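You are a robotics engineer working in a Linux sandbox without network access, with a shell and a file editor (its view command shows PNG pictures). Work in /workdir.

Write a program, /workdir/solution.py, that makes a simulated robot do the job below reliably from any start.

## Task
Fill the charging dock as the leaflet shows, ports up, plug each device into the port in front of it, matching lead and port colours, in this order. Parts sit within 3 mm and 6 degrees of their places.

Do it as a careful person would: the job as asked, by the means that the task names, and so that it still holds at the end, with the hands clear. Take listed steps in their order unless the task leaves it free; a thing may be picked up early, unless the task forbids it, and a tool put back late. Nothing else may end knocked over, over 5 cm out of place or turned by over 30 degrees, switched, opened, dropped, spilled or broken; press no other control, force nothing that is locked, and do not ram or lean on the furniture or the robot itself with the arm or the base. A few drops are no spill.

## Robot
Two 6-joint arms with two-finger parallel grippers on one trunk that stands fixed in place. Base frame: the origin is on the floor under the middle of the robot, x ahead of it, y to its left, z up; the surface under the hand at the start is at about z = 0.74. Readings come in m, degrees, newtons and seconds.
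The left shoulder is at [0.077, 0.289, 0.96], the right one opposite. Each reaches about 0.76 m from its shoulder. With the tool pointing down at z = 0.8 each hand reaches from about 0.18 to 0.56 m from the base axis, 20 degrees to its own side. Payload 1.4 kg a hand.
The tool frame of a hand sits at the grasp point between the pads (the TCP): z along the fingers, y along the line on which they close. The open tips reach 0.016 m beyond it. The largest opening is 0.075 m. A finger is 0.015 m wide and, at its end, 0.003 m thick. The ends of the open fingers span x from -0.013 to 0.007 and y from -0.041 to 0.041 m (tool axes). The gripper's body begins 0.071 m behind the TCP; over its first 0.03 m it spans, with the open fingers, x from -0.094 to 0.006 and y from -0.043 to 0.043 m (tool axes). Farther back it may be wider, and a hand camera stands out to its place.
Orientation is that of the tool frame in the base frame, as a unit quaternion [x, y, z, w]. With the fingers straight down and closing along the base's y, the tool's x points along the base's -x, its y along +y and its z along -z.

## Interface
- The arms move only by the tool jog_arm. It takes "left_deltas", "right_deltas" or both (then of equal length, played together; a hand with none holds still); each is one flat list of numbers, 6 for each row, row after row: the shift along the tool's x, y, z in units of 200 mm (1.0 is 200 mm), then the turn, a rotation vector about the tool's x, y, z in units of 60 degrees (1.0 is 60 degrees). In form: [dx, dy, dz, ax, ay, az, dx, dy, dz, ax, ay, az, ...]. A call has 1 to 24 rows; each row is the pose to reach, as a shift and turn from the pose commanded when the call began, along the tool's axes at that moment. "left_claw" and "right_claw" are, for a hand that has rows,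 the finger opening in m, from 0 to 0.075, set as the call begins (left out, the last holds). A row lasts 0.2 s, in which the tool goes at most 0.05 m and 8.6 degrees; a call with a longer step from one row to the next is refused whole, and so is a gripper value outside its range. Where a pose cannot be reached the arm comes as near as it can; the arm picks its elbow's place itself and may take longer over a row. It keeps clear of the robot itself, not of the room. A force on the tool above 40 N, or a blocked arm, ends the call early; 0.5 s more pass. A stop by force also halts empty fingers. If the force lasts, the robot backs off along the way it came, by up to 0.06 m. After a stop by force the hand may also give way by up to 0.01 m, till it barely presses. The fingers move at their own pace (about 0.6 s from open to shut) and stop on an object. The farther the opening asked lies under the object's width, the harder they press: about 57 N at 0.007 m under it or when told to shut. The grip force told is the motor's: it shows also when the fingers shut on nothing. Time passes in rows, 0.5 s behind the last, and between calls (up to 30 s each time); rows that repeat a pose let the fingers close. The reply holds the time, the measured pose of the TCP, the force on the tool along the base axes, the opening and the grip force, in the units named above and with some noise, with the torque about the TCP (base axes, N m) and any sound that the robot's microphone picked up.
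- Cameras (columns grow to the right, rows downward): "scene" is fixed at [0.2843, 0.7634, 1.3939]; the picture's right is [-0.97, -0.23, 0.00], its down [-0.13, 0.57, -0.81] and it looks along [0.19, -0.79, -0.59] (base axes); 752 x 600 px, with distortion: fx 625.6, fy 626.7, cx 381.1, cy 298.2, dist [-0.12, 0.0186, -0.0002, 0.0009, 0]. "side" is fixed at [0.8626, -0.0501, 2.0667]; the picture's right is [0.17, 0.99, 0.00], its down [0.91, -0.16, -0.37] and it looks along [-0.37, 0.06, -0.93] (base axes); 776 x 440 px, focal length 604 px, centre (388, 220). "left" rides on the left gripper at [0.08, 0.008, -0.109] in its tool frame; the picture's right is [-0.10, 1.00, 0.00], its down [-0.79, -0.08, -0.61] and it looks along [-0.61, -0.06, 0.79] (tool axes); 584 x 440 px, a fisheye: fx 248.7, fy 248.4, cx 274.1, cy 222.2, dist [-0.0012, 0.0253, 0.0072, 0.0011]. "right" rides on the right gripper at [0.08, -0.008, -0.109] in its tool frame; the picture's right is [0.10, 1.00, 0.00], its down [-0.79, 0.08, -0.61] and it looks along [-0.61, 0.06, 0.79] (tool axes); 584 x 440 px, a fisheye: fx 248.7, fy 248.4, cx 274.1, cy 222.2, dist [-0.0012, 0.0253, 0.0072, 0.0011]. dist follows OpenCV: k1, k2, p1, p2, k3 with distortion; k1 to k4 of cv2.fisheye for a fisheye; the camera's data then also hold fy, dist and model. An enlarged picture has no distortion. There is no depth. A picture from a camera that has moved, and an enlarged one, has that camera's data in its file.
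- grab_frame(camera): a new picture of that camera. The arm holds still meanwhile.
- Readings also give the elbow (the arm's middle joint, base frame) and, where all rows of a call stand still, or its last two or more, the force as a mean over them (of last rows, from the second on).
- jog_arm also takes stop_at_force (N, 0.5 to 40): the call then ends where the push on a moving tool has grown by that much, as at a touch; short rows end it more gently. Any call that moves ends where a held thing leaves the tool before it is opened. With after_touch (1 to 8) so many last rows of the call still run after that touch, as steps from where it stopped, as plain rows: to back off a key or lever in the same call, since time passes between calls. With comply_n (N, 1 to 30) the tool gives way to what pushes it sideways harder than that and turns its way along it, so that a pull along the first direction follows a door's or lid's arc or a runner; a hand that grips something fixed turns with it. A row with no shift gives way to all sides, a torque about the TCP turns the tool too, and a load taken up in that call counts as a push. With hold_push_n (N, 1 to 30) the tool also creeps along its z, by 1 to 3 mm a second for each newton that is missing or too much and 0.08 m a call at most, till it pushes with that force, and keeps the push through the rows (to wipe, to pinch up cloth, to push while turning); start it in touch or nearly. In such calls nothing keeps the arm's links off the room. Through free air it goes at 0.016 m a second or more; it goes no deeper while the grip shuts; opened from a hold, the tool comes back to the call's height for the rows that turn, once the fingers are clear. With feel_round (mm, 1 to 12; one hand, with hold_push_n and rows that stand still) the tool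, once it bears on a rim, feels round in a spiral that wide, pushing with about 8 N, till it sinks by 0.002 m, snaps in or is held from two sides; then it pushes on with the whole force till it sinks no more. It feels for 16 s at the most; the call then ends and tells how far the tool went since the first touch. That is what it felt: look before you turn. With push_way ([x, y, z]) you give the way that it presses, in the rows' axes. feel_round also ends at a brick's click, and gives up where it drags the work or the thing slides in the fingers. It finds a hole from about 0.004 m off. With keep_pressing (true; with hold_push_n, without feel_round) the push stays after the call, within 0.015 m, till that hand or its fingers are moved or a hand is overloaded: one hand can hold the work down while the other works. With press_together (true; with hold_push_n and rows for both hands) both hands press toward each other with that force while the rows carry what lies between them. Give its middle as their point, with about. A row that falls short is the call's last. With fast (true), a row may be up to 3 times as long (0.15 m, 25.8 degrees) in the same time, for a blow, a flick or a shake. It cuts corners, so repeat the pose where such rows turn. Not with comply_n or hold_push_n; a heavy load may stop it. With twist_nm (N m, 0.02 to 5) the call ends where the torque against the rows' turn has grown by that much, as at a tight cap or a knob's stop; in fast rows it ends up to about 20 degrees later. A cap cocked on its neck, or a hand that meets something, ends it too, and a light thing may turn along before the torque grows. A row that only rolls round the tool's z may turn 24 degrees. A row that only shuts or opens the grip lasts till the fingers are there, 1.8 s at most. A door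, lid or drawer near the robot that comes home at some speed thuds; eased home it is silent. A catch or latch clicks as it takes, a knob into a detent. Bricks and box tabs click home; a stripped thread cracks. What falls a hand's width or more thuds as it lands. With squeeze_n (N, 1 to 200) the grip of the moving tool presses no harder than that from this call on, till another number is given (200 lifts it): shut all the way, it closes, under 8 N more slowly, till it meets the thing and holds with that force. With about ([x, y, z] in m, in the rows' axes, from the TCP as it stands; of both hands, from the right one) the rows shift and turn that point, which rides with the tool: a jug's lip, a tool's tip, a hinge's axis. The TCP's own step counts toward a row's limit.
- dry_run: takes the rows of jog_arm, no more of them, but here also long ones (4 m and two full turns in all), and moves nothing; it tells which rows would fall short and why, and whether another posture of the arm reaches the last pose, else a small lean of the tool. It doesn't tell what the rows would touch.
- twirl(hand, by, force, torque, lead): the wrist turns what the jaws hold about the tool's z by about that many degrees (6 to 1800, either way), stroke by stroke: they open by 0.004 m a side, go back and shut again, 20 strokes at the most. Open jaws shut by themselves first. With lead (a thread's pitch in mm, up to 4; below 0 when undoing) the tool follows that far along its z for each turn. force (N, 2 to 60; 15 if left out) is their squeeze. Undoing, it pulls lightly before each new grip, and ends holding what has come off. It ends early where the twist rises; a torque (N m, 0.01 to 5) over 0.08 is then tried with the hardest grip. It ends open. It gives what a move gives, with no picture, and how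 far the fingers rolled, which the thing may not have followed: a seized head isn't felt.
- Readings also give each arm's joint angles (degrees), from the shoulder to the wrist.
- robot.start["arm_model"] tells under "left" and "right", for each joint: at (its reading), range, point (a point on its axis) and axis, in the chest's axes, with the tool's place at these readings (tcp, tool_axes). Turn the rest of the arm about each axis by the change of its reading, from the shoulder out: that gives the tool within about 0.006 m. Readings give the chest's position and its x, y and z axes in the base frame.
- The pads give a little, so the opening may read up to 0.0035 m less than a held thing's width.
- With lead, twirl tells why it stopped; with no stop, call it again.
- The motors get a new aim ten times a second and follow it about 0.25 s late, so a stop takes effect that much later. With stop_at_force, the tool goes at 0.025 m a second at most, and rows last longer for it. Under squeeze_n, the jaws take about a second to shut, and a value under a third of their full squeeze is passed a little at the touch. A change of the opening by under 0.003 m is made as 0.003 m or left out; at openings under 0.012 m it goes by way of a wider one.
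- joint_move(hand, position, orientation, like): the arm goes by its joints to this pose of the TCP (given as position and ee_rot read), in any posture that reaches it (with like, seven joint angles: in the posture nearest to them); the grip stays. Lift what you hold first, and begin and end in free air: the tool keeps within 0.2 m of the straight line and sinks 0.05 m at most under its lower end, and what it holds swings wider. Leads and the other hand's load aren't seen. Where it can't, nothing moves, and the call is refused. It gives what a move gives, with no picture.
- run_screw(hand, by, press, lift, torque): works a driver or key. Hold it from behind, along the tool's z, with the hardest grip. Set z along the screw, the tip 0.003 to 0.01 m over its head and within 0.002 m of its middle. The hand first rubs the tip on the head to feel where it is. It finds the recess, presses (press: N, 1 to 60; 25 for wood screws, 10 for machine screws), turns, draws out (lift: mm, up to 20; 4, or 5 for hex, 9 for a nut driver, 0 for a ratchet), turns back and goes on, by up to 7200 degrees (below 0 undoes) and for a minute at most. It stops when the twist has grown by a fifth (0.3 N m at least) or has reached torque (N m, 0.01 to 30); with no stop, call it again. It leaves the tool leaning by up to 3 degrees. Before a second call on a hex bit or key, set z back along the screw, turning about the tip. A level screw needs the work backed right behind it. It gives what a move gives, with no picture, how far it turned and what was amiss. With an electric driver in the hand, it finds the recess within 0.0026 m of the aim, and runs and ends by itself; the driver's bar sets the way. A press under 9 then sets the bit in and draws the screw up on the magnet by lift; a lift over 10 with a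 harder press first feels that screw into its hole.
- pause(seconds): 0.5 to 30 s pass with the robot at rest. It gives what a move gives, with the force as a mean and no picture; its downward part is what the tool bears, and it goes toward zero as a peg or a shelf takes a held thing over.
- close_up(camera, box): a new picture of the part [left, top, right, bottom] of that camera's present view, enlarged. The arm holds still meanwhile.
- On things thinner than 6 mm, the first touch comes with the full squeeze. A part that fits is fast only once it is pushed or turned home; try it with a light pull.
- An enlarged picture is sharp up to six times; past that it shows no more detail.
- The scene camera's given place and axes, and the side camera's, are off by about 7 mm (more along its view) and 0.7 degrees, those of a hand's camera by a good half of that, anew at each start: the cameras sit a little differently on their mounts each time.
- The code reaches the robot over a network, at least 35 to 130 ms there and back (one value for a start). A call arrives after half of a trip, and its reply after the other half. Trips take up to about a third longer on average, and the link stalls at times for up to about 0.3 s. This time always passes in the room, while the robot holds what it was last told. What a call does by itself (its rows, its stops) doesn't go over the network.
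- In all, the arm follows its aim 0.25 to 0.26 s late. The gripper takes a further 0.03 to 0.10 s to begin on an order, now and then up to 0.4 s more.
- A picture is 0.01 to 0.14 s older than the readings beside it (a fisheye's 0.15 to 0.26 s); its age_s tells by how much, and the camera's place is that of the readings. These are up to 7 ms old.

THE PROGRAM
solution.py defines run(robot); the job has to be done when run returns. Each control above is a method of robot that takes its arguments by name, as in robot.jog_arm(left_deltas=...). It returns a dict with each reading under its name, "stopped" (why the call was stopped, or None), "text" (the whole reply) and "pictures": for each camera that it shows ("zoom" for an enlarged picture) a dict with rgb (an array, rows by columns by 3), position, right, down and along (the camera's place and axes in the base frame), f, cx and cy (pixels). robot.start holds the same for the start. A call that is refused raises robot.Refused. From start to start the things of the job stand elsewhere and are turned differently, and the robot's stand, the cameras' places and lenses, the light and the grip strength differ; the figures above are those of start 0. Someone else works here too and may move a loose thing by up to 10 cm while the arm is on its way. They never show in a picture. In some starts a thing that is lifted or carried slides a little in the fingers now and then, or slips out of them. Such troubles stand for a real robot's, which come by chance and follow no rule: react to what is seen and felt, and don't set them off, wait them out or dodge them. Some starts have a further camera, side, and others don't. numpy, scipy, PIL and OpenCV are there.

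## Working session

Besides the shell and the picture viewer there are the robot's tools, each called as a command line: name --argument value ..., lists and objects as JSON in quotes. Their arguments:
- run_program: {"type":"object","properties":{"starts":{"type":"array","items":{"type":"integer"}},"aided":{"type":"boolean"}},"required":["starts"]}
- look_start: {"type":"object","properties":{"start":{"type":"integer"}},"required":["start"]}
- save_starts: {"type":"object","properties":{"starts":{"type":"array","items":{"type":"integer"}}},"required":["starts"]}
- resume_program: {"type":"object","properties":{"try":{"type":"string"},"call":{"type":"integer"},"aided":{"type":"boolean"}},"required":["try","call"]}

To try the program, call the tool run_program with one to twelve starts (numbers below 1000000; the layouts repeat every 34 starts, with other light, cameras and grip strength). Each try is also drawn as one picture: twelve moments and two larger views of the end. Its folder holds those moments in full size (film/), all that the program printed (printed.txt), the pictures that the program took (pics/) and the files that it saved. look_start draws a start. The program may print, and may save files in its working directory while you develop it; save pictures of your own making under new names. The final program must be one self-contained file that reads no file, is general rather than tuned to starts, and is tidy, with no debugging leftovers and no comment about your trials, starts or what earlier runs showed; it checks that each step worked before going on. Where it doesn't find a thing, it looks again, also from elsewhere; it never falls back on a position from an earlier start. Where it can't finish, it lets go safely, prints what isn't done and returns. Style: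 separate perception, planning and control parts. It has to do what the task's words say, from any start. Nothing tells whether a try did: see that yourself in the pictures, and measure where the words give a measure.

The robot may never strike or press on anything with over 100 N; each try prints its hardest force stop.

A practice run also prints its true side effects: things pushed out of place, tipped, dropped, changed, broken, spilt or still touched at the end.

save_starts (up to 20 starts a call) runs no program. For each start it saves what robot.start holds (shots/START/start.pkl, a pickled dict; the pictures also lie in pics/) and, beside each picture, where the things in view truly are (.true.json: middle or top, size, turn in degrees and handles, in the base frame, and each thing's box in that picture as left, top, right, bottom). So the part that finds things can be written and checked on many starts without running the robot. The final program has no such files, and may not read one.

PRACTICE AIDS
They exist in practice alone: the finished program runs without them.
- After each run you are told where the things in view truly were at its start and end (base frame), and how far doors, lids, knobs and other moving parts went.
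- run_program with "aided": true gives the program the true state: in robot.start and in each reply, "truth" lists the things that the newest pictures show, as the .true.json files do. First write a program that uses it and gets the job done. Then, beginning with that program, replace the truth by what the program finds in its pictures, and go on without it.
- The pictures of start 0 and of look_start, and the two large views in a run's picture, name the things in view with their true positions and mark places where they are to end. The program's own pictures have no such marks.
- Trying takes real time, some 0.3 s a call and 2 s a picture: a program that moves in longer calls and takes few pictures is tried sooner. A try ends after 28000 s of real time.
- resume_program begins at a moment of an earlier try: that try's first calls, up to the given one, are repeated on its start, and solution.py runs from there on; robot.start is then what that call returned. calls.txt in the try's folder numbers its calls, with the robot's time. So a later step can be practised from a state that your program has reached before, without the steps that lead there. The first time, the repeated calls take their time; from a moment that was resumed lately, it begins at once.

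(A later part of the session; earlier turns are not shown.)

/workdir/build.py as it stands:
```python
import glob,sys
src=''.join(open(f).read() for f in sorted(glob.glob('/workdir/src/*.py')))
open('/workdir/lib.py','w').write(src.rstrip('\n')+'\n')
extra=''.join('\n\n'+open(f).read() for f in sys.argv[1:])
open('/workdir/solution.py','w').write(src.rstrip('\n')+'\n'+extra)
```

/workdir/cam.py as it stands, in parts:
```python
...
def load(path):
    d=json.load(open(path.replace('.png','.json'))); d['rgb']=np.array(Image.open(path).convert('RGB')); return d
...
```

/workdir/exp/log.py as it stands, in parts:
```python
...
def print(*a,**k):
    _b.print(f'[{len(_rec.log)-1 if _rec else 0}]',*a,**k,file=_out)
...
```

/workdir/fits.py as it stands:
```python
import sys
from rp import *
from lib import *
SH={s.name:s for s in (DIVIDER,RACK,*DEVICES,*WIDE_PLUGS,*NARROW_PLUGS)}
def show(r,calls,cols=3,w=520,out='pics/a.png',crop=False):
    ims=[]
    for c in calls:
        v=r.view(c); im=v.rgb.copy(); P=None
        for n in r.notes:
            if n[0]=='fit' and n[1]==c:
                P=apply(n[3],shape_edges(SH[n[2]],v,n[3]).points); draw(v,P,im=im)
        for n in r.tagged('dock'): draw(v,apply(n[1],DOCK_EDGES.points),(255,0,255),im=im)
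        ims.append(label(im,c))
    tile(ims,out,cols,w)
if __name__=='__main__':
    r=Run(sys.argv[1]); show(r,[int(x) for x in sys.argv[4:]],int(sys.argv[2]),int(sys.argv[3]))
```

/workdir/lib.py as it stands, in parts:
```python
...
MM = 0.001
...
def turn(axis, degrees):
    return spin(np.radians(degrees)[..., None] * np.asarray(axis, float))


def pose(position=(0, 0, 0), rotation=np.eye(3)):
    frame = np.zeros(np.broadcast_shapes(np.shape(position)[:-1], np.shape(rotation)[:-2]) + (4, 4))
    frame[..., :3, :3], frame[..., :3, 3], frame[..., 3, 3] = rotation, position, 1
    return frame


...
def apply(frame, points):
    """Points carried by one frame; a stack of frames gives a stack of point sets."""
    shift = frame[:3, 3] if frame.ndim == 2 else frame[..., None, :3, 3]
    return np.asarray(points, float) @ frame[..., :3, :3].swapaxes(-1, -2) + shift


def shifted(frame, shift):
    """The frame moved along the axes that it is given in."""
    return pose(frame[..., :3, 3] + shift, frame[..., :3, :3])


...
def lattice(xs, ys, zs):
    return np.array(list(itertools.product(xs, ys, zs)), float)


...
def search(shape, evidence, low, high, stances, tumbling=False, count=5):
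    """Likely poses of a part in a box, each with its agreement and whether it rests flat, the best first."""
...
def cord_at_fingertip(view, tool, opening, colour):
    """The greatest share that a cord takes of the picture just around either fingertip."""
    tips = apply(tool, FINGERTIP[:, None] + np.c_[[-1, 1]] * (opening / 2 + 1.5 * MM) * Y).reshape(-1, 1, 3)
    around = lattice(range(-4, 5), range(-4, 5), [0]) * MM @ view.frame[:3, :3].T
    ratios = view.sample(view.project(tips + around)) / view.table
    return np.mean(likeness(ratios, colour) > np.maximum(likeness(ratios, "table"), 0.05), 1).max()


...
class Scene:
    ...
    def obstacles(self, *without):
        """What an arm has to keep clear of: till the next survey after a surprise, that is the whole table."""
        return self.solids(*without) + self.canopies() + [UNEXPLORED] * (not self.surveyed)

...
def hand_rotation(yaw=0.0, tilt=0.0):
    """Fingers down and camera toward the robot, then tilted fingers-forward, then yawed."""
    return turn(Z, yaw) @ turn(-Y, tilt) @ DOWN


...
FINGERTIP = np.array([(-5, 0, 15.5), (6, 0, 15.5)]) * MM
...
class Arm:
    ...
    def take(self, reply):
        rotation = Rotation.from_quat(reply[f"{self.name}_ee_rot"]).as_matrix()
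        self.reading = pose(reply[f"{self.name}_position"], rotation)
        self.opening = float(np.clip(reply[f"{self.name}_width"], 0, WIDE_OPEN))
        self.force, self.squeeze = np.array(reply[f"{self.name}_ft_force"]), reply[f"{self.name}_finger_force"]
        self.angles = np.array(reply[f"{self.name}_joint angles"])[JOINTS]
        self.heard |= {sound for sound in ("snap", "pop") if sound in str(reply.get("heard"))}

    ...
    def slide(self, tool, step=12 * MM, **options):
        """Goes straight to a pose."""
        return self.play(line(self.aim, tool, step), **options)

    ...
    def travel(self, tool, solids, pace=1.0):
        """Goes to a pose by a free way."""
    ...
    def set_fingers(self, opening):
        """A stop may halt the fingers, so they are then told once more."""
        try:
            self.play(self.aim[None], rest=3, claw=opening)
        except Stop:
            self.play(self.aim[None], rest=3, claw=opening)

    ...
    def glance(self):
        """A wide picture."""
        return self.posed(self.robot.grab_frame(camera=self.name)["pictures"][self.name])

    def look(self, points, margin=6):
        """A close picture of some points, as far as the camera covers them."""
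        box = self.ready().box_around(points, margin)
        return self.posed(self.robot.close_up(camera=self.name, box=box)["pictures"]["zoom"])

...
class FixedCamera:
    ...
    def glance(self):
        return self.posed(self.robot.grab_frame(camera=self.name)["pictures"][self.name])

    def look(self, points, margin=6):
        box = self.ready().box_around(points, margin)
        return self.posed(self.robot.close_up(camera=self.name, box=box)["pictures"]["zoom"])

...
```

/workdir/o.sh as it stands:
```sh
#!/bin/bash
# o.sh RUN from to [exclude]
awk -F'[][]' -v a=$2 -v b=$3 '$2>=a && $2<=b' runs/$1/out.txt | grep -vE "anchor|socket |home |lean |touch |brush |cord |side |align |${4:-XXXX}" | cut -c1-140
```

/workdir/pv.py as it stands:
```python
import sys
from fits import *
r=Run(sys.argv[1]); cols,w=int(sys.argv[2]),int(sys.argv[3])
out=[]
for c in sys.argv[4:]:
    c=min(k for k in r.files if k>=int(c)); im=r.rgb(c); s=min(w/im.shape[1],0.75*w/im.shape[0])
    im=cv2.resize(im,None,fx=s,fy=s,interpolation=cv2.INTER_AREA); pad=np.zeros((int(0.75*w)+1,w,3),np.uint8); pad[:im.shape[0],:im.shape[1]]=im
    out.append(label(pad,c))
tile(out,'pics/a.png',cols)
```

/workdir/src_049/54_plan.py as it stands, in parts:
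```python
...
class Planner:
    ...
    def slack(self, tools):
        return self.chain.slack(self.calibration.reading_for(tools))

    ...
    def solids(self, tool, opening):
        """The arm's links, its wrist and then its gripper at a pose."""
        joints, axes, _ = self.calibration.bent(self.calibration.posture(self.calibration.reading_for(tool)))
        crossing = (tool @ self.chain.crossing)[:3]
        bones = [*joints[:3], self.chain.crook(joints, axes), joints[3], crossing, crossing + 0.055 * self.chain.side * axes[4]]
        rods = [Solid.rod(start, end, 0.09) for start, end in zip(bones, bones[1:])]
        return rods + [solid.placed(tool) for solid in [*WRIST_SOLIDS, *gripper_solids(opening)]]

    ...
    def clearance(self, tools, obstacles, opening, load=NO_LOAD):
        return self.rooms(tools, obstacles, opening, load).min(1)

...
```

View /workdir/pics/a.png

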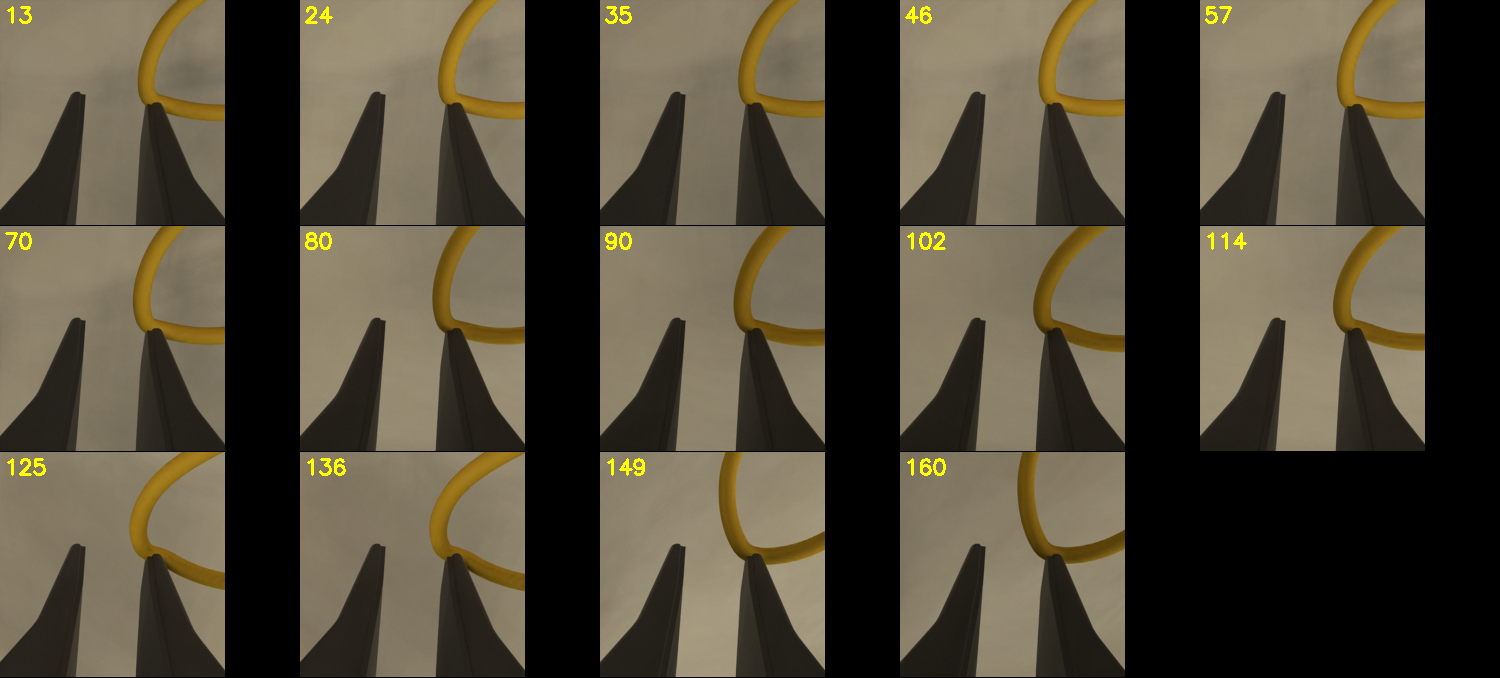

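```bash
cd /workdir && sed -n '/^class Planner/,$p' src/54_plan.py | grep -nE "def |\"\"\"" | cut -c1-170; grep -n "def hand_rotation" -A4 src/*.py | cut -c1-170; cat > exp/t_free.py <<'E'
def snag(job,arm,lead,tag):
    view=arm.look(apply(arm.tool,FINGERTIP),60)
    s=cord_at_fingertip(view,arm.tool,arm.opening,lead.colour); print('SNAG',tag,round(s,2)); return s>0.08
def go(job,robot):
    scene,eyes,hands=job.scene,job.eyes,job.hands
    arm=job.arms[1]; other=arm.partner; lead=scene.leads[3]
    r=robot.pause(seconds=0.5)
    for a in job.arms: a.take(r); a.command=a.reading
    spot=np.array([0.29,-0.06,1.02])
    R=hand_rotation(55,30); tool=pose(spot-R@FINGERTIP.mean(0),R)
    arm.slide(shifted(arm.aim,(-0.1,0,0.2)))
    arm.travel(tool,scene.obstacles(),pace=0.5)
    yaws,tilts,flips=lattice(range(-100,-20,10),(60,70,80),(0,180)).T
    Rs=hand_rotation(yaws,tilts)@turn(Z,flips)
    tools=pose(spot-0.08*Z,Rs)@pose(8*MM*Z)
    ends=shifted(tools,-0.11*Z); starts=tools@pose(-0.07*Z)
    sl=np.min([other.planner.slack(t) for t in (tools,ends,starts)],0)
    room=np.min([other.planner.clearance(t,scene.obstacles()+arm.solids(),0.06) for t in (tools,ends,starts)],0)
    print(np.c_[yaws,tilts,flips,sl,room*1000][np.argsort(-sl)[:8]])
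    k=np.argmax(np.where(room>0.01,sl,-1))
    other.set_fingers(0.06); other.travel(starts[k],scene.obstacles())
    other.glance(); print('SNAG')
    other.slide(tools[k]); other.set_fingers(4.5*MM); print('closed',other.opening,other.squeeze)
    other.look(apply(other.tool,FINGERTIP),90); print('SNAG')
    for h in (0.05,0.07,0.08,0.09,0.10,0.11):
        try: other.slide(shifted(tools[k],-h*Z),5*MM)
        except Stop as e: print(e)
        print('pull',h,other.force,arm.force,other.opening*1000,other.squeeze)
        if h in (0.07,0.11): other.look(apply(other.tool,FINGERTIP),90); print('SNAG')
    snag(job,arm,lead,'a')
    for h in (0.01,0.02,0.03,0.04,0.05,0.06):
        try: arm.slide(shifted(tool,h*Z),5*MM)
        except Stop as e: print(e); break
        print('lift',h,other.force,arm.force,other.opening*1000,other.squeeze,arm.heard)
    other.look(apply(other.tool,FINGERTIP),90); print('SNAG')
    snag(job,arm,lead,'b')
E
python3 res.py 049_start94 1075 exp/t_free.py | cut -c1-60
```

```text
2:    """Tests poses of one arm against the things around it and finds ways between them.
5:    """
11:    def __init__(self, chain, calibration):
15:    def slack(self, tools):
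18:    def angles_for(self, tools):
21:    def tools_at(self, angles):
24:    def reluctance(self, tools):
25:        """A fee for poses like those of earlier mishaps."""
29:    def toward(self, start, goal):
30:        """As much of the short way from one pose to another as is within reach. The turn is given up before the shift."""
36:    def solids(self, tool, opening):
37:        """The arm's links, its wrist and then its gripper at a pose."""
44:    def rooms(self, tools, obstacles, opening, load=NO_LOAD):
45:        """How far the arm and its load stay from the table and the solids, from the canopies and from the end of the leash."""
62:    def clearance(self, tools, obstacles, opening, load=NO_LOAD):
65:    def sweep(self, start, goal, step, degrees):
66:        """Tool poses on the straight way between two sets of joint angles, without the first."""
72:    def route(self, start, goal, obstacles, opening, load=NO_LOAD):
73:        """Joint angles of the corners of a free way between two tool poses. It brushes cords only if it has to."""
85:    def find_way(self, ends, scatter, *setting):
86:        """The shortest way between two poses, by some random stopovers, on which the room grows as it leaves either end."""
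89:        def free(a, b):
118:    def stopovers(self, ends, scatter, *setting):
119:        """Free postures above both ends of a way and around its middle."""
130:    def viewpoints(self, target, distances, solids, opening, elevation):
131:        """Free tool poses from which the camera looks down on a point, ahead of the fingers."""
src/50_kin.py:12:def hand_rotation(yaw=0.0, tilt=0.0):
src/50_kin.py-13-    """Fingers down and camera toward the robot, then tilted fingers-forward, then yawed."""
src/50_kin.py-14-    return turn(Z, yaw) @ turn(-Y, tilt) @ DOWN
src/50_kin.py-15-
src/50_kin.py-16-
049_start94 index 1071 call 1071 snaps [62, 70, 96, 104, 129
```

resume_program --try "049_start94" --call 1071

```text
start 94: the program ran to its end; ended at 2219 s after 28 calls; force stops 0; side effects: cd yellow lead a is still touched; cd yellow lead c is still touched; cd yellow lead is still touched; picture: runs/053_start94/film.png
truly, at the start (base frame, m): dock divider middle [0.407, 0.253, 0.775], turned -74.0 degrees; dock divider middle [0.417, 0.218, 0.775], turned -74.0 degrees; dock divider middle [0.427, 0.183, 0.775], turned -74.0 degrees; dock divider middle [0.437, 0.149, 0.775], turned -74.0 degrees; dock divider middle [0.447, 0.114, 0.775], turned -74.0 degrees; small phone middle [0.457, 0.08, 0.807], turned -74.0 degrees; big battery pack middle [0.267, -0.113, 0.792], turned 31.0 degrees; slim battery pack middle [0.586, 0.238, 0.786], turned -93.0 degrees; pocket speaker middle [0.62, 0.312, 0.78], turned -100.0 degrees; short red lead middle [0.378, -0.388, 0.742]; wide red plug middle [0.35, -0.29, 0.744], turned 5.0 degrees; narrow red plug middle [0.388, -0.288, 0.744], turned 5.0 degrees; short white lead middle [0.7, -0.455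, 0.742]; wide white plug middle [0.638, -0.374, 0.744], turned 27.0 degrees; narrow white plug middle [0.673, -0.359, 0.744], turned 26.0 degrees; short blue lead middle [0.554, -0.344, 0.742]
truly, at the end (base frame, m): dock divider middle [0.502, -0.094, 0.79], turned -90.0 degrees; dock divider middle [0.502, -0.15, 0.79], turned -90.0 degrees; dock divider middle [0.502, -0.206, 0.79], turned -90.0 degrees; dock divider middle [0.502, -0.263, 0.79], turned -90.0 degrees; dock divider middle [0.502, -0.038, 0.79], turned -89.0 degrees; small phone middle [0.501, -0.066, 0.816], turned -90.0 degrees; big battery pack middle [0.502, -0.122, 0.806], turned -89.0 degrees; slim battery pack middle [0.502, -0.178, 0.8], turned 91.0 degrees; pocket speaker middle [0.502, -0.235, 0.794], turned 90.0 degrees; short red lead middle [0.502, -0.04, 0.856]; wide red plug middle [0.432, -0.066, 0.785], turned 89.0 degrees; narrow red plug middle [0.502, -0.066, 0.888], turned 90.0 degrees; short white lead middle [0.443, -0.104, 0.832]; wide white plug middle [0.432, -0.122, 0.785], turned 89.0 degrees; narrow white plug middle [0.502, -0.122, 0.868], turned 92.0 degrees; short blue lead middle [0.476, -0.14, 0.869]
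] lift 0.04 [-1.6  1.9 11.2] [  1.5  -2.8 -20.5] 3.6 0.0 {'snap'}
[25] lift 0.05 [-1.6  1.9 11.2] [  1.5  -3.4 -23.1] 3.6 0.0 {'snap'}
[26] lift 0.06 [-1.6  1.9 11.2] [  1.6  -2.9 -23.2] 3.6 0.0 {'snap'}
[27] SNAG
[28] SNAG b 0.28
[28] real 67 cpu 0
```

```bash
cd /workdir; d=$(ls -t runs | head -1); echo $d; grep -v touch runs/$d/out.txt | cut -c1-150; python3 pv.py $d 4 390 $(grep SNAG runs/$d/out.txt | sed 's/^\[\([0-9]*\)\].*/\1/' | head -15)
```

```text
053_start94
[4] [[ -30.     60.      0.     47.26  -32.93]
 [ -90.     60.      0.     44.75   -7.33]
 [ -40.     60.      0.     43.1   -20.34]
 [ -80.     60.      0.     41.47   -6.41]
 [ -50.     60.      0.     40.49   -7.99]
 [-100.     60.      0.     39.77   -8.15]
 [ -70.     60.      0.     39.68   -7.7 ]
 [ -60.     60.      0.     39.35   -8.25]]
[8] SNAG
[10] closed 0.0036 0.7
[11] SNAG
[12] pull 0.05 [-0.7  0.5  2.7] [1.8 1.4 2.2] 3.6 0.7
[13] pull 0.07 [-1.   1.2  3.1] [1.8 1.4 2.2] 3.6 0.5
[14] SNAG
[15] pull 0.08 [-2.2 -0.1  4.7] [1.8 1.4 2.2] 3.6 0.2
[16] pull 0.09 [-1.2  0.6  7. ] [1.8 1.4 2.2] 3.6 0.1
[17] pull 0.1 [-1.7  0.3  9.3] [1.8 1.4 2.2] 3.6 0.3
[18] pull 0.11 [-1.6  1.9 11.2] [1.8 1.4 2.2] 3.6 0.0
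[19] SNAG
[20] SNAG a 0.17
[21] lift 0.01 [-1.6  1.9 11.2] [ -0.8  -1.6 -13.9] 3.6 0.0 {'snap'}
[22] lift 0.02 [-1.6  1.9 11.2] [ -0.1  -3.3 -17.6] 3.6 0.0 {'snap'}
[23] lift 0.03 [-1.6  1.9 11.2] [ -1.3  -3.4 -21.6] 3.6 0.0 {'snap'}
[24] lift 0.04 [-1.6  1.9 11.2] [  1.5  -2.8 -20.5] 3.6 0.0 {'snap'}
[25] lift 0.05 [-1.6  1.9 11.2] [  1.5  -3.4 -23.1] 3.6 0.0 {'snap'}
[26] lift 0.06 [-1.6  1.9 11.2] [  1.6  -2.9 -23.2] 3.6 0.0 {'snap'}
[27] SNAG
[28] SNAG b 0.28
[28] real 67 cpu 0
```

View /workdir/pics/a.png

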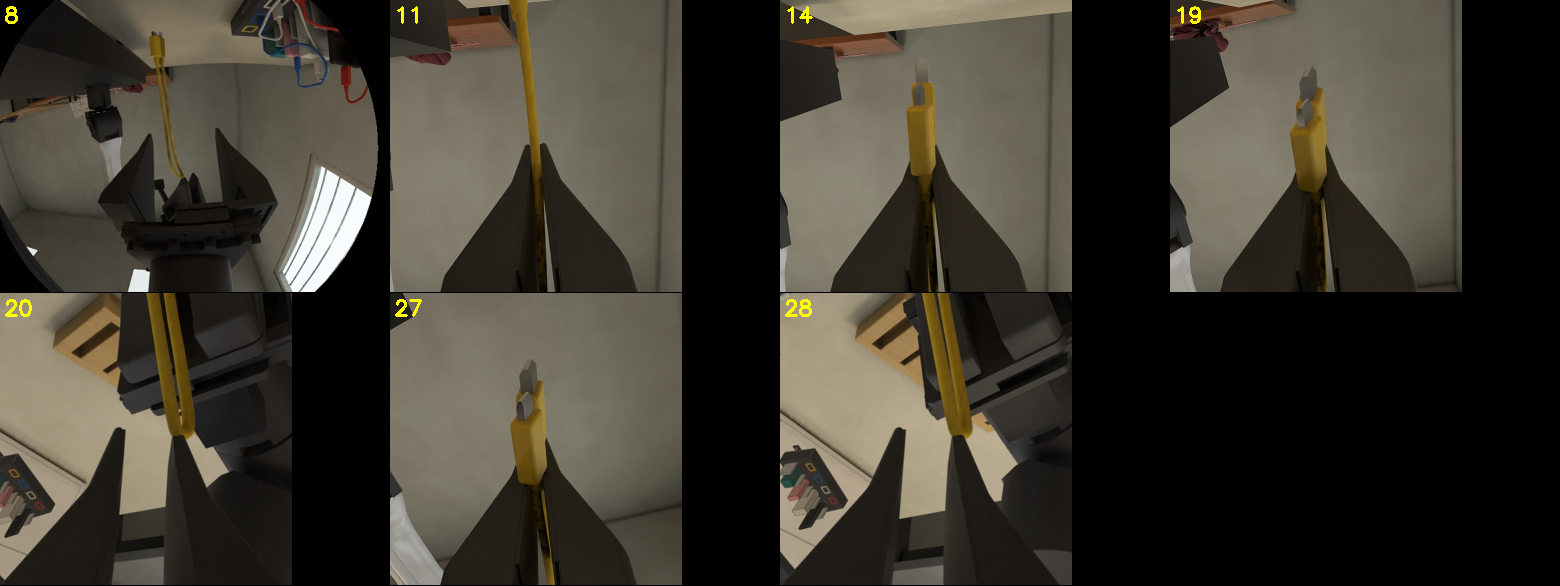

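```bash
cd /workdir && cat > exp/t_free.py <<'E'
def snag(job,arm,lead,tag):
    view=arm.look(apply(arm.tool,FINGERTIP),30)
    s=cord_at_fingertip(view,arm.tool,arm.opening,lead.colour); print('SNAG',tag,round(s,2),arm.force); return s>0.06
def go(job,robot):
    scene,eyes,hands=job.scene,job.eyes,job.hands
    arm=job.arms[1]; other=arm.partner; lead=scene.leads[3]
    r=robot.pause(seconds=0.5)
    for a in job.arms: a.take(r); a.command=a.reading
    spot=np.array([0.36,-0.06,1.10]); tip=np.array([5,7.5,15.5])*MM
    def at(yaw,tilt,spin,h=0):
        R=hand_rotation(yaw,tilt)@turn(Z,spin); return pose(spot+h*Z-R@tip,R)
    arm.slide(shifted(arm.aim,(-0.1,0,0.25)))
    spins=np.arange(-180,181,30.0)
    for yaw in (30,45,60): print(yaw,arm.planner.slack(at(yaw,90,spins)))
    arm.travel(at(45,90,0),scene.obstacles(),pace=0.5)
    ok=spins[arm.planner.slack(at(45,90,spins))>2]
    def spin(tag,h):
        for s in (0,-45,-90,-115,-45,45,90,115,45,0):
            try: arm.slide(at(45,90,s,h))
            except Stop as e: print(e)
            if abs(s)>=90 and not snag(job,arm,lead,(tag,s)): return True
    if spin('g',0): return
    yaws,tilts,flips=lattice(range(-80,-20,10),(60,70,80,90),(0,)).T
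    tools=pose(spot-0.11*Z,hand_rotation(yaws,tilts))@pose(8*MM*Z)
    ends=shifted(tools,-0.08*Z); starts=tools@pose(-0.07*Z)
    sl=np.min([other.planner.slack(t) for t in (tools,ends,starts)],0)
    room=np.min([other.planner.clearance(t,scene.solids()+arm.solids(),0.06) for t in (tools,ends,starts)],0)
    k=np.argmax(np.where(sl>5,room,-1)); print(yaws[k],tilts[k],sl[k],room[k])
    other.set_fingers(0.06); other.travel(starts[k],scene.obstacles())
    other.slide(tools[k]); other.set_fingers(4.5*MM); other.slide(ends[k]); print(other.force)
    for h in (0.02,0.06,0.10):
        if spin(h,h): return
E
python3 res.py 049_start94 1075 exp/t_free.py | cut -c1-60
```

```text
049_start94 index 1071 call 1071 snaps [62, 70, 96, 104, 129
```

resume_program --try "049_start94" --call 1071

```text
start 94: the program ran to its end; ended at 2335 s after 65 calls; force stops 0; side effects: cd yellow lead a is still touched; cd yellow lead c is still touched; cd yellow lead is still touched; picture: runs/054_start94/film.png
truly, at the start (base frame, m): dock divider middle [0.407, 0.253, 0.775], turned -74.0 degrees; dock divider middle [0.417, 0.218, 0.775], turned -74.0 degrees; dock divider middle [0.427, 0.183, 0.775], turned -74.0 degrees; dock divider middle [0.437, 0.149, 0.775], turned -74.0 degrees; dock divider middle [0.447, 0.114, 0.775], turned -74.0 degrees; small phone middle [0.457, 0.08, 0.807], turned -74.0 degrees; big battery pack middle [0.267, -0.113, 0.792], turned 31.0 degrees; slim battery pack middle [0.586, 0.238, 0.786], turned -93.0 degrees; pocket speaker middle [0.62, 0.312, 0.78], turned -100.0 degrees; short red lead middle [0.378, -0.388, 0.742]; wide red plug middle [0.35, -0.29, 0.744], turned 5.0 degrees; narrow red plug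 middle [0.388, -0.288, 0.744], turned 5.0 degrees; short white lead middle [0.7, -0.455, 0.742]; wide white plug middle [0.638, -0.374, 0.744], turned 27.0 degrees; narrow white plug middle [0.673, -0.359, 0.744], turned 26.0 degrees; short blue lead middle [0.554, -0.344, 0.742]
truly, at the end (base frame, m): dock divider middle [0.502, -0.094, 0.79], turned -90.0 degrees; dock divider middle [0.502, -0.15, 0.79], turned -90.0 degrees; dock divider middle [0.502, -0.206, 0.79], turned -90.0 degrees; dock divider middle [0.502, -0.263, 0.79], turned -90.0 degrees; dock divider middle [0.502, -0.038, 0.79], turned -89.0 degrees; small phone middle [0.501, -0.066, 0.816], turned -90.0 degrees; big battery pack middle [0.502, -0.122, 0.806], turned -89.0 degrees; slim battery pack middle [0.502, -0.178, 0.8], turned 91.0 degrees; pocket speaker middle [0.502, -0.235, 0.794], turned 90.0 degrees; short red lead middle [0.502, -0.04, 0.856]; wide red plug middle [0.432, -0.066, 0.785], turned 89.0 degrees; narrow red plug middle [0.502, -0.066, 0.888], turned 90.0 degrees; short white lead middle [0.443, -0.104, 0.832]; wide white plug middle [0.432, -0.122, 0.785], turned 89.0 degrees; narrow white plug middle [0.502, -0.122, 0.868], turned 92.0 degrees; short blue lead middle [0.476, -0.14, 0.869]
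8.1]
[49] SNAG (0.06, 115) 0.31 [ -2.4   0.4 -11.3]
[55] SNAG (0.1, -90) 0.32 [ 2.2  0.6 -9.1]
[57] SNAG (0.1, -115) 0.22 [ 1.2  3.5 -8. ]
[61] SNAG (0.1, 90) 0.28 [  2.6   0.4 -12.7]
[63] SNAG (0.1, 115) 0.36 [  2.   -0.4 -13. ]
[65] real 339 cpu 1
```

```bash
cd /workdir; d=$(ls -t runs | head -1); echo $d; grep -v touch runs/$d/out.txt | cut -c1-150; python3 pv.py $d 5 300 $(grep SNAG runs/$d/out.txt | sed 's/^\[\([0-9]*\)\].*/\1/' | head -15)
```

```text
054_start94
[2] 30 [-60.34 -33.5   -3.4   22.23  26.54  29.    28.98  26.4   21.87  16.56  -0.02 -30.17 -60.34]
[2] 45 [-60.06 -33.82  -3.74  19.41  24.53  28.15  29.43  28.16  24.73  19.96   0.18 -29.93 -60.06]
[2] 60 [-60.01 -33.91  -3.86  19.52  25.14  29.8   32.49  32.76  30.65  26.61   0.15 -29.92 -60.01]
[8] SNAG ('g', -90) 0.37 [-1.  -1.9 -2. ]
[10] SNAG ('g', -115) 0.32 [-1.7  0.1  1.2]
[14] SNAG ('g', 90) 0.41 [-0.7  0.3 -0.9]
[16] SNAG ('g', 115) 0.52 [-0.6 -1.  -0.5]
[18] -80.0 80.0 32.102293616135015 0.032
[23] [-0.1 -0.1  6. ]
[27] SNAG (0.02, -90) 0.27 [-0.5  0.7 -3. ]
[29] SNAG (0.02, -115) 0.23 [-1.3 -0.7 -3.9]
[33] SNAG (0.02, 90) 0.3 [-1.7 -0.9 -5.8]
[35] SNAG (0.02, 115) 0.32 [ 1.5 -0.8 -7. ]
[41] SNAG (0.06, -90) 0.31 [ 3.2  1.  -6.5]
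[43] SNAG (0.06, -115) 0.26 [ 0.2  0.8 -7.7]
[47] SNAG (0.06, 90) 0.3 [ 0.4  0.1 -8.1]
[49] SNAG (0.06, 115) 0.31 [ -2.4   0.4 -11.3]
[55] SNAG (0.1, -90) 0.32 [ 2.2  0.6 -9.1]
[57] SNAG (0.1, -115) 0.22 [ 1.2  3.5 -8. ]
[61] SNAG (0.1, 90) 0.28 [  2.6   0.4 -12.7]
[63] SNAG (0.1, 115) 0.36 [  2.   -0.4 -13. ]
[65] real 339 cpu 1
```

View /workdir/pics/a.png

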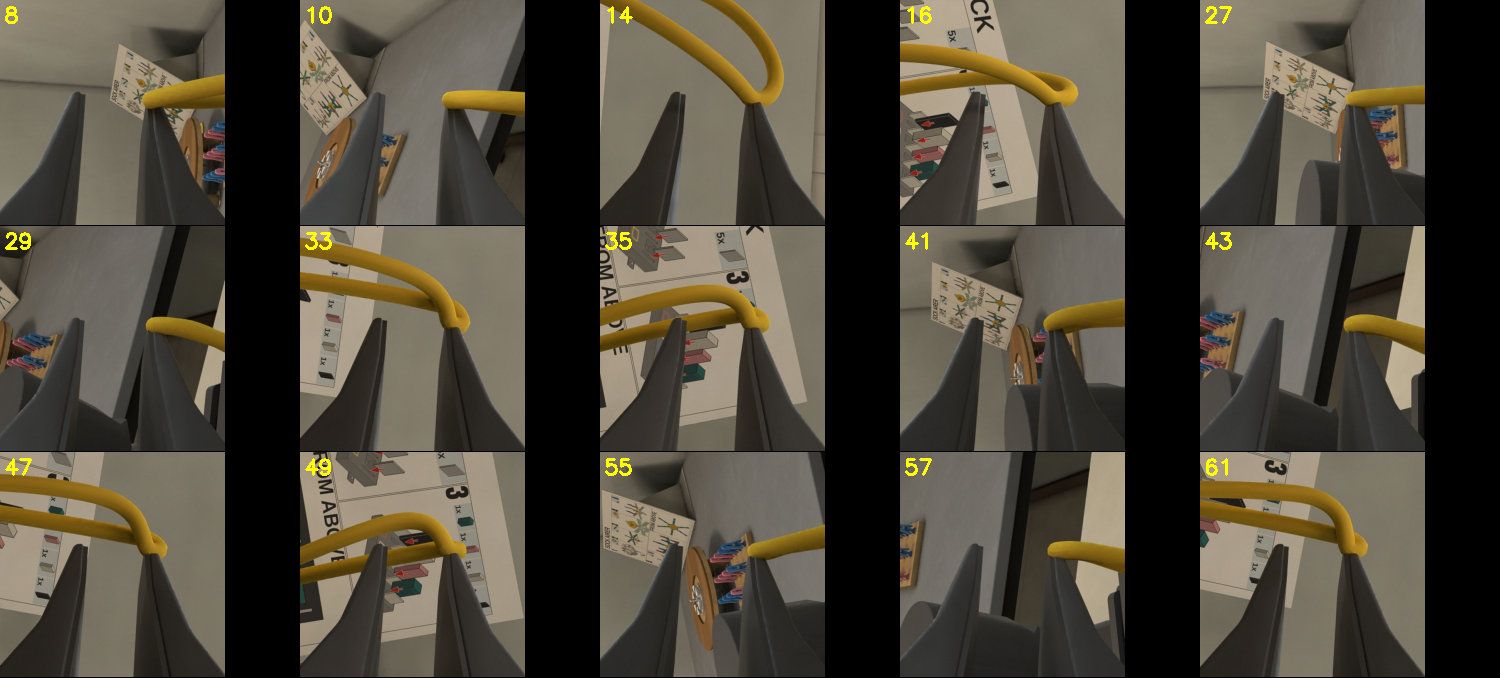

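```bash
cd /workdir && cat > an102.py <<'E'
import pickle,glob,re,numpy as np
for d,a in [('049_start94',639),('049_start94',1058),('049_start101',767),('049_start101',1300),('049_start100',1098),('049_start100',731),('049_start95',873),('049_start95',1126),('049_start104',731),('049_start98',407),('049_start98',600),('049_start99',931)]:
    log=pickle.load(open(f'runs/{d}/log.pkl','rb'))[0]
    k=next(i for i in range(a,a+30) if log[i][1].get('right_claw')==0.0017)
    s=''
    for i in range(k,k+5):
        r=log[i][2]; st=re.search(r'row (\d+).*?: (.{10})',r.get('stopped') or '')
        s+=f" | {len(log[i][1].get('right_deltas',[]))//6}r {r['t']-log[i-1][2]['t']:.1f}s w{r['right_width']*1000:.1f} f{r['right_finger_force']:.0f} z{(r['right_position'][2]-log[k-1][2]['right_position'][2])*1000:.0f}"+(f' STOP{st[1]}' if st else '')
    print(d[9:],a,s)
print(log[k][2]['text'][:700])
E
python3 an102.py; cat exp/t_pinch.py | head -40; grep -v touch runs/047_start76/out.txt | cut -c1-120 | head -50
```

```text
94 639  | 4r 2.2s w0.0 f46 z3 STOP4 | 5r 1.6s w2.5 f8 z-1 | 6r 1.7s w2.5 f8 z13 | 21r 4.8s w2.5 f9 z209 | 18r 4.2s w2.5 f8 z201
94 1058  | 4r 1.7s w1.7 f0 z-0 | 6r 1.8s w2.0 f0 z5 | 6r 1.8s w2.0 f0 z19 | 4r 1.6s w12.9 f0 z19 | 4r 1.4s w12.9 f0 z53
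101 767  | 4r 1.5s w3.2 f8 z0 | 6r 2.0s w1.0 f56 z7 STOP4 | 6r 1.7s w3.2 f8 z19 | 18r 4.2s w3.2 f8 z215 | 19r 4.4s w3.2 f8 z238
101 1300  | 4r 1.3s w2.9 f5 z4 STOP1 | 5r 1.3s w2.9 f5 z5 STOP2 | 7r 1.1s w2.9 f5 z7 STOP2 | 21r 5.3s w1.9 f0 z220 | 15r 3.6s w1.9 f0 z240
100 1098  | 4r 1.3s w2.0 f0 z1 STOP1 | 5r 1.5s w2.0 f0 z6 | 6r 2.3s w0.0 f44 z20 | 18r 4.2s w2.0 f0 z219 | 15r 3.6s w2.0 f0 z246
100 731  | 4r 1.3s w2.0 f0 z2 STOP2 | 5r 2.1s w2.0 f0 z4 | 6r 2.4s w2.2 f9 z18 | 19r 4.3s w2.5 f9 z209 | 21r 4.8s w2.5 f9 z223
95 873  | 4r 1.5s w2.0 f0 z2 STOP1 | 5r 2.2s w3.1 f3 z5 | 6r 1.8s w2.4 f9 z17 | 18r 4.4s w2.4 f9 z215 | 15r 3.7s w2.4 f9 z239
95 1126  | 4r 1.3s w2.0 f0 z2 STOP1 | 4r 1.5s w2.0 f0 z3 | 6r 2.5s w1.4 f19 z19 | 18r 1.0s w2.4 f8 z21 STOP1 | 4r 1.6s w13.3 f0 z22
104 731  | 4r 1.4s w3.0 f5 z1 STOP1 | 5r 2.4s w1.4 f6 z6 | 6r 1.9s w2.1 f0 z19 | 4r 1.6s w13.1 f0 z19 | 4r 1.4s w13.1 f0 z53
98 407  | 4r 1.6s w3.2 f9 z-0 | 6r 1.9s w3.2 f9 z6 | 6r 1.8s w3.2 f9 z20 | 18r 4.2s w3.2 f9 z217 | 15r 3.6s w3.2 f8 z221
98 600  | 4r 1.6s w2.9 f6 z0 | 6r 1.8s w2.9 f6 z6 | 6r 1.9s w2.9 f6 z19 | 18r 4.2s w2.9 f6 z217 | 22r 5.0s w2.9 f6 z220
99 931  | 4r 1.4s w3.2 f12 z0 | 6r 1.7s w3.1 f10 z5 | 6r 1.8s w3.1 f11 z20 | 18r 4.1s w3.1 f10 z218 | 21r 4.8s w3.1 f11 z228
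t: 1541.4
left_position: [0.2495, 0.5157, 0.9896]
left_ee_rot: [-0.252, 0.967, 0.014, 0.046]
left_ft_force: [0.7, 2.0, 0.4]
left_mean force: [1.05, 1.61, 0.06]
left_moment: [-0.01, -0.02, -0.06]
left_width: 0.0395
left_finger_force: 0.1
left_joint angles: [-46.9, 7.5, 0.0, 93.7, 73.5, 88.5, -17.6]
left_elbow: [0.097, 0.34, 1.2221]
right_position: [0.2804, -0.4609, 0.7556]
right_ee_rot: [0.259, 0.966, 0.01, -0.005]
right_ft_force: [-1.3, 0.5, 12.8]
right_mean force: [-0.36, 0.16, 13.25]
right_moment: [-0.09, -0.09, 0.02]
right_width: 0.0032
right_finger_force: 11.6
right_joint angles: [-35.8, 31.1, 0.0, 121.8, 28.1, 89.1, -5.8]
right_elbow: [0.187, -0.3909, 1.186]
right joints allow a turn ab
def go(job,robot):
    global PINCH_WIDTH
    PINCH_WIDTH=2.2*MM
    lead=job.scene.leads[1]
    sf=Arm.set_fingers
    Arm.set_fingers=lambda s,o,**k: sf(s,o)
    try: job.rearrange(lead)
    except Setback as e: print('SETBACK',e)
    job.eyes.find_plugs(lead)
    SNAP(job)
[0] PUT 0.5 True [430.12 -75.55 767.3 ]
[3]   WATCH 58 35 [ 0.08 -0.86  0.51] -0.37
[6]    anchor 0.73 89 [ 0.67  0.19 -2.27  0.34  0.17  0.23]
[6]   gauge wide red plug 1 0.8 90 0.28 [ 0.18  0.05 -0.04 -0.03  0.11 -0.03]
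[7]    anchor 0.83 114 [-0.59  1.34 -0.67  0.01 -0.03 -0.03]
[7]   side 0.8 79 [ 2.32  0.    0.36 -0.02  0.69 -0.03]
[7]   cord 0.0784313725490196 0.18571428571428572
[7]   align [ 2.85 -0.65 13.78 -0.53  0.21 -0.05]
[9]   home [ 1.14 -0.43  7.69 -0.06 -0.61  0.11] [ 0.9 -0.6  2.5]
[10]   home [ 0.39  0.18  5.62  0.05 -0.62  0.16] [0.1 0.  1.6]
[11]   home [ 0.47  0.49  4.64 -0.12 -0.25  0.22] [-1.3  1.7  1. ]
[12]    anchor 0.68 102 [ 1.19 -0.13 -0.33  0.06 -0.03  0.01]
[12]   gauge wide red plug 1 0.77 87 0.23 [-0.12 -0.09 -0.78 -0.15  0.24  0.04]
[13]    anchor 0.84 132 [-0.62  0.73 -0.27  0.01  0.02 -0.07]
[13]   side 0.93 87 [ 0.71 -0.03 -0.09 -0.02 -0.13  0.03]
[13]   cord 0.13157894736842105 0.08503401360544217
[14]   home [-0.11 -0.91  3.32 -0.03 -0.11  0.17] [-1.6  2.6  0.8]
[15]   home [-0.2  -0.27  2.21 -0.08  0.04  0.28] [ 0.1 -0.1  2. ]
[15]   TRY 0 True 0.0 False
[16]   WATCH 74 33 [-0.24 -0.82  0.52] -0.33
[19]    anchor 0.7 104 [ 0.12 -0.12 -0.11 -0.01  0.04 -0.01]
[19]   gauge wide red plug 1 0.78 88 0.25 [-0.37  0.01 -0.01  0.12  0.3   0.13]
[20]    anchor 0.86 149 [-0.14 -1.33  0.76 -0.12  0.02 -0.13]
[20]   side 0.71 59 [ 1.28 -0.07 -0.18 -0.03 -0.81  0.01]
[20]   cord 0.10526315789473684 0.1763668430335097
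[20]   align [ 0.38  0.85  9.55  0.23 -0.48  0.46]
[21]   brush [-0.33 31.47 12.59  0.24 -0.13  0.63] [ 1.7 -3.1 -1.9]
[22]   brush [-0.11 29.39  6.65  0.29 -0.12  0.27] [ 0.1 -0.5  1.9]
[23]   brush [ 0.53 29.71  2.13  0.39 -0.11  0.32] [-2.3  2.4  1.5]
[24]   brush [ -0.58 -45.94   2.08   0.19  -0.    -0.3 ] [-1.2  3.8  0.8]
[25]   home [ 0.92 -3.43  1.21  0.05  0.12  0.1 ] [ 1.8 -4.9 -1.9]
[26]   home [ 0.07 -2.27  3.13  0.01  0.01  0.2 ] [ 1.4 -3.2 -0.9]
[27]   home [ 0.08 -0.3   2.75  0.1   0.13  0.26] [ 1.3 -3.2 -1.1]
[28]    anchor 0.74 104 [ 1.3   0.31  0.43  0.02 -0.09  0.04]
[28]   gauge wide red plug 1 0.77 87 0.25 [-0.85  0.05  0.18 -0.2   0.4  -0.03]
[29]    anchor 0.86 166 [-0.09 -1.18  0.67 -0.11  0.03 -0.12]
[29]   side 0.72 58 [ 1.16 -0.09 -0.37 -0.04 -0.52  0.02]
[29]   cord 0.0 0.0
[30]   home [-0.89  0.05  3.05  0.16 -0.1   0.08] [0.4 0.2 0.2]
[31]   home [-0.11  0.15  3.09  0.05 -0.08  0.04] [-1.3  1.1  0.5]
[31]   TRY 1 True 1.0 False
[32]   dip [ 0.27 -0.11  7.89  0.2   0.03 -0.01] [-2.7  2.6  0.7]
[33]   press 5 0 [-1.09  0.    3.49  0.14  0.46 -0.4 ] [-2.3  3.   6. ] set()
[34]   press 10 0 [-2.84 -0.17 -0.91  0.3   0.71 -0.45] [-0.9  0.5 12.3] set()
[35]   press 10 3.5 [-2.65  0.22 -1.02  0.3   0.71 -0.45] [-1.  -2.  12.3] set()
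[36]   press 15 0 [-4.26  1.15 -3.75  0.05  0.7  -0.44] [-1.3 -1.7 17.5] set()
[37]   press 20 0 [ -6.51   2.86 -11.36   0.4    1.35  -0.89] [-0.3 -1.6 21.9] {'snap'}
[40]   down [ 0.54  0.18 -0.27  0.06 -0.09  0.29] [-1.2  1.7 -2.3] True
[42] real 98 cpu 4
```

```bash
cd /workdir && ./o.sh 049_start94 1071 1900 "spot|gauge|press|dip|WATCH|measure|seated" | cut -c1-110 | head -24; echo; ./o.sh 036_start76 700 1160 "spot|gauge|press|dip|WATCH|measure|seated|TRY|down" | cut -c1-110| head -30; grep -h -B3 -A3 "TUG" runs/03[7-9]_start*/out.txt runs/04[0-6]_start*/out.txt | grep -c TUG; ls runs | grep -E "^0(3[7-9]|4[0-7])" | tr '\n' ' '
```

```text
[1071] SETBACK the fingers missed the yellow lead
[1135] NOTUG 0
[1135] SETBACK the wide yellow plug is nowhere to be seen
[1210] NOTUG 0
[1210] SETBACK the wide yellow plug is nowhere to be seen
[1287]   plug narrow yellow plug 1.17 [ 238.64 -501.57  743.75] [ 1. -0.  0.] -1.0
[1293] NOTUG 0
[1293] SETBACK the wide yellow plug is nowhere to be seen
[1358] NOTUG 0
[1358] SETBACK the wide yellow plug is nowhere to be seen
[1438] NOTUG 0
[1438] SETBACK the wide yellow plug is nowhere to be seen
[1503] NOTUG 0
[1503] SETBACK the wide yellow plug is nowhere to be seen
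[1579] NOTUG 0
[1579] SETBACK the wide yellow plug is nowhere to be seen
[1595] GONE narrow red plug
[1621] GONE narrow white plug
[1662]   plug narrow red plug 1.25 [ 407.46 -120.13  747.46] [-0.46  0.89  0.  ] 0.5
[1662] PICK narrow red plug 10.9 right [117.45  37.    -0.  ] 0.016
[1665] PICK narrow red plug 9.6 right [124.16  37.     0.  ] 0.007
[1682] SETBACK the narrow red plug is not where it was
[1696]   plug narrow red plug 1.51 [ 410.21 -138.1   743.75] [-0.98  0.21  0.  ] -1.0
[1696] PICK narrow red plug 23.4 right [-12.16 -22.     0.  ] 0.016

[703] TUG 28 [ 674.73 -452.56  755.2 ] [  0. -45.   0.] 0.1797205651232019
[713]   pinched 0.0 36.5
[714]   lifted 0.0 37.2
[719]   laid 0.0 36.6
[732]   plug wide white plug 1.23 [ 202.34 -270.12  748.1 ] [0.83 0.55 0.  ] 0.87
[732]   plug narrow white plug 1.16 [ 232.64 -294.18  747.46] [0.82 0.57 0.  ] 0.5
[732] PICK wide white plug 8.1 right [33.54 37.   -0.  ] 0.016
[739]   gripped 16.1 16.8 [1.9 1.6 4. ]
[741]   examine 16.1 [0.74] [ 0.12  0.    0.37  0.31  0.04 -0.1 ]
[741] PUT 0.7 True [ 430.19 -131.55  767.3 ]
[782]   examine 16.1 [0.56] [ 0.06 -0.06  0.32  0.02  0.1   0.49]
[782] ASIDE wide white plug 0.6 [ 243.23 -202.66  744.5 ] [0.5  0.87 0.  ]
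[804]   plug narrow white plug 1.13 [ 323.69 -369.5   746.47] [-0.5   0.86  0.  ] 0.87
[808]   plug wide white plug 1.07 [ 244.08 -185.92  757.57] [0.97 0.24 0.04] -0.65
[814] NOTUG 9
[814] PICK wide white plug 14.5 left [-165.98  -22.      0.  ] 0.016
[842] NOTUG 9
[842] PICK wide white plug 16.9 right [-5.56 20.   -0.  ] 0.016
[863] NOTUG 8
[863] PICK wide white plug 14.4 left [-167.14  -22.      0.  ] 0.016
[880]   gripped 0.0 16.8 [ 0.2 -0.8  1.2]
[882] SETBACK the fingers missed the wide white plug
[897]   plug narrow white plug 1.19 [ 323.68 -368.55  743.75] [-0.51  0.86  0.  ] -1.0
[901]   plug wide white plug 1.22 [ 248.35 -183.58  743.02] [0.79 0.14 0.6 ] 0.79
[907] NOTUG 2
[907] PICK wide white plug 6.7 right [ 9.75 13.08  0.  ] 0.016
[913]   gripped 16.1 16.8 [-0.7  0.4  1.2]
[915]   examine 16.1 [0.75] [-0.27 -0.04 -1.1   0.39 -0.02  0.19]
[915] PUT 0.6 True [ 430.19 -131.55  767.3 ]
[977] SETBACK the wide white plug is not in the hand as it should be
1
037_start70 038_start70 039_start70 040_start74 041_start79 042_start80 043_start80 044_start80 045_start80 046_start80 047_start76 
```

```bash
cd /workdir && cat rp.py | head -40; for d in runs/0*; do n=$(grep -c "] TUG" $d/out.txt 2>/dev/null); [ "${n:-0}" -gt 0 ] && echo "${d:5:3} $n $(ls $d/pics 2>/dev/null | wc -l)"; done | awk '{t[$1]+=$2;p[$1]+=$3;c[$1]++} END{for(k in t) print k,c[k],t[k],p[k]}' | sort | tr '\n' ';'; ./o.sh 036_start70 570 700 "spot|gauge|press|dip|WATCH|measure|seated|TRY|down" | cut -c1-110| head -12
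```

```text
import pickle,glob,json,numpy as np,cv2
from PIL import Image
import lib
np.set_printoptions(linewidth=200,suppress=True,precision=2)
U=np.r_[[1000]*3,[57.3]*3]; lib.U=U
class Run:
    def __init__(s,d):
        s.d=d=d if '/' in d else glob.glob(f'runs/{d}')[0]
        s.log,s.notes,s.views=pickle.load(open(f'{d}/log.pkl','rb'))
        fs=sorted((f for f in glob.glob(f'{d}/pics/*.png') if not f.split('/')[-1].startswith('000_')),key=lambda f:int(f.split('/')[-1].split('_')[0]))
        ks=[k for k,l in enumerate(s.log) if k and l[2].get('pictures')]
        s.files=dict(zip(ks[::-1],fs[::-1])); s.seed=int(d.split('start')[-1].split('_')[0])
    def rgb(s,i): return np.array(Image.open(s.files[i]).convert('RGB'))
    def view(s,i):
        p=dict(list(s.log[i][2]['pictures'].values())[0]); p['rgb']=s.rgb(i)
        f,t,b=s.views[i]; v=lib.View(p,t); v.frame=f; v.blockers=[lib.Solid(*x) for x in b]; v.call=i; return v
    def tagged(s,*t): return [n for n in s.notes if n[:len(t)]==t]
def draw(v,pts,col=(0,255,0),im=None,r=0,k=1):
    if im is None: im=cv2.resize(v.rgb,None,fx=k,fy=k,interpolation=cv2.INTER_CUBIC) if k!=1 else v.rgb.copy()
    for u in (v.project(pts)+.5)*k-.5:
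        if abs(u).max()<5000: cv2.circle(im,tuple(int(round(x*8)) for x in u),int(r*8)+6,col,-1,cv2.LINE_AA,3)
    return im
def label(im,t): cv2.putText(im,str(t),(4,22),0,.7,(255,255,0),2); return im
def tile(ims,out,cols=3,w=None):
    if w: ims=[cv2.resize(i,(w,int(i.shape[0]*w/i.shape[1])),interpolation=cv2.INTER_AREA) for i in ims]
    h=max(i.shape[0] for i in ims); w=max(i.shape[1] for i in ims)
    W=np.zeros((h*((len(ims)+cols-1)//cols),w*cols,3),np.uint8)
    for k,i in enumerate(ims): W[k//cols*h:k//cols*h+i.shape[0],k%cols*w:k%cols*w+i.shape[1]]=i
    Image.fromarray(W).save(out)
def true_scene(seed,dock,off):
    from tr import truth
    from lib import Scene,flat_pose,inverse,RACK_SLOTS,resting,LYING,turn,Y
    S=Scene(); S.dock=dock; T=truth(seed)
    def fr(t): return flat_pose(t['centre'][0]+off[0],t['centre'][1]+off[1],t['foot_top_z'][0],t['yaw']+90)
    for p,n in zip(S.devices,('small phone','big battery pack','slim battery pack','pocket speaker')):
        if n in T: p.frame=fr(T[n])
    S.rack.frame=S.devices[0].frame@inverse(RACK_SLOTS[0])
    for p,F in zip(S.dividers,RACK_SLOTS[1:]): p.frame=S.rack.frame@F
    for p in S.wide_plugs+S.narrow_plugs:
        t=T.get(p.shape.name)
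019 1 6 0;020 1 3 0;021 1 1 0;022 1 2 0;023 1 5 0;024 11 38 6268;028 12 64 9168;029 12 55 8338;036 12 51 7350;038 1 1 52;048 10 57 9098;049 12 57 9676;[575] TUG 26 [ 609.1  -303.45  755.2 ] [-45. -45.  -0.] 0.18402217226677114
[583]   pinched 0.7 57.5
[584]   lifted 0.5 58.2
[589]   laid 0.0 45.8
```

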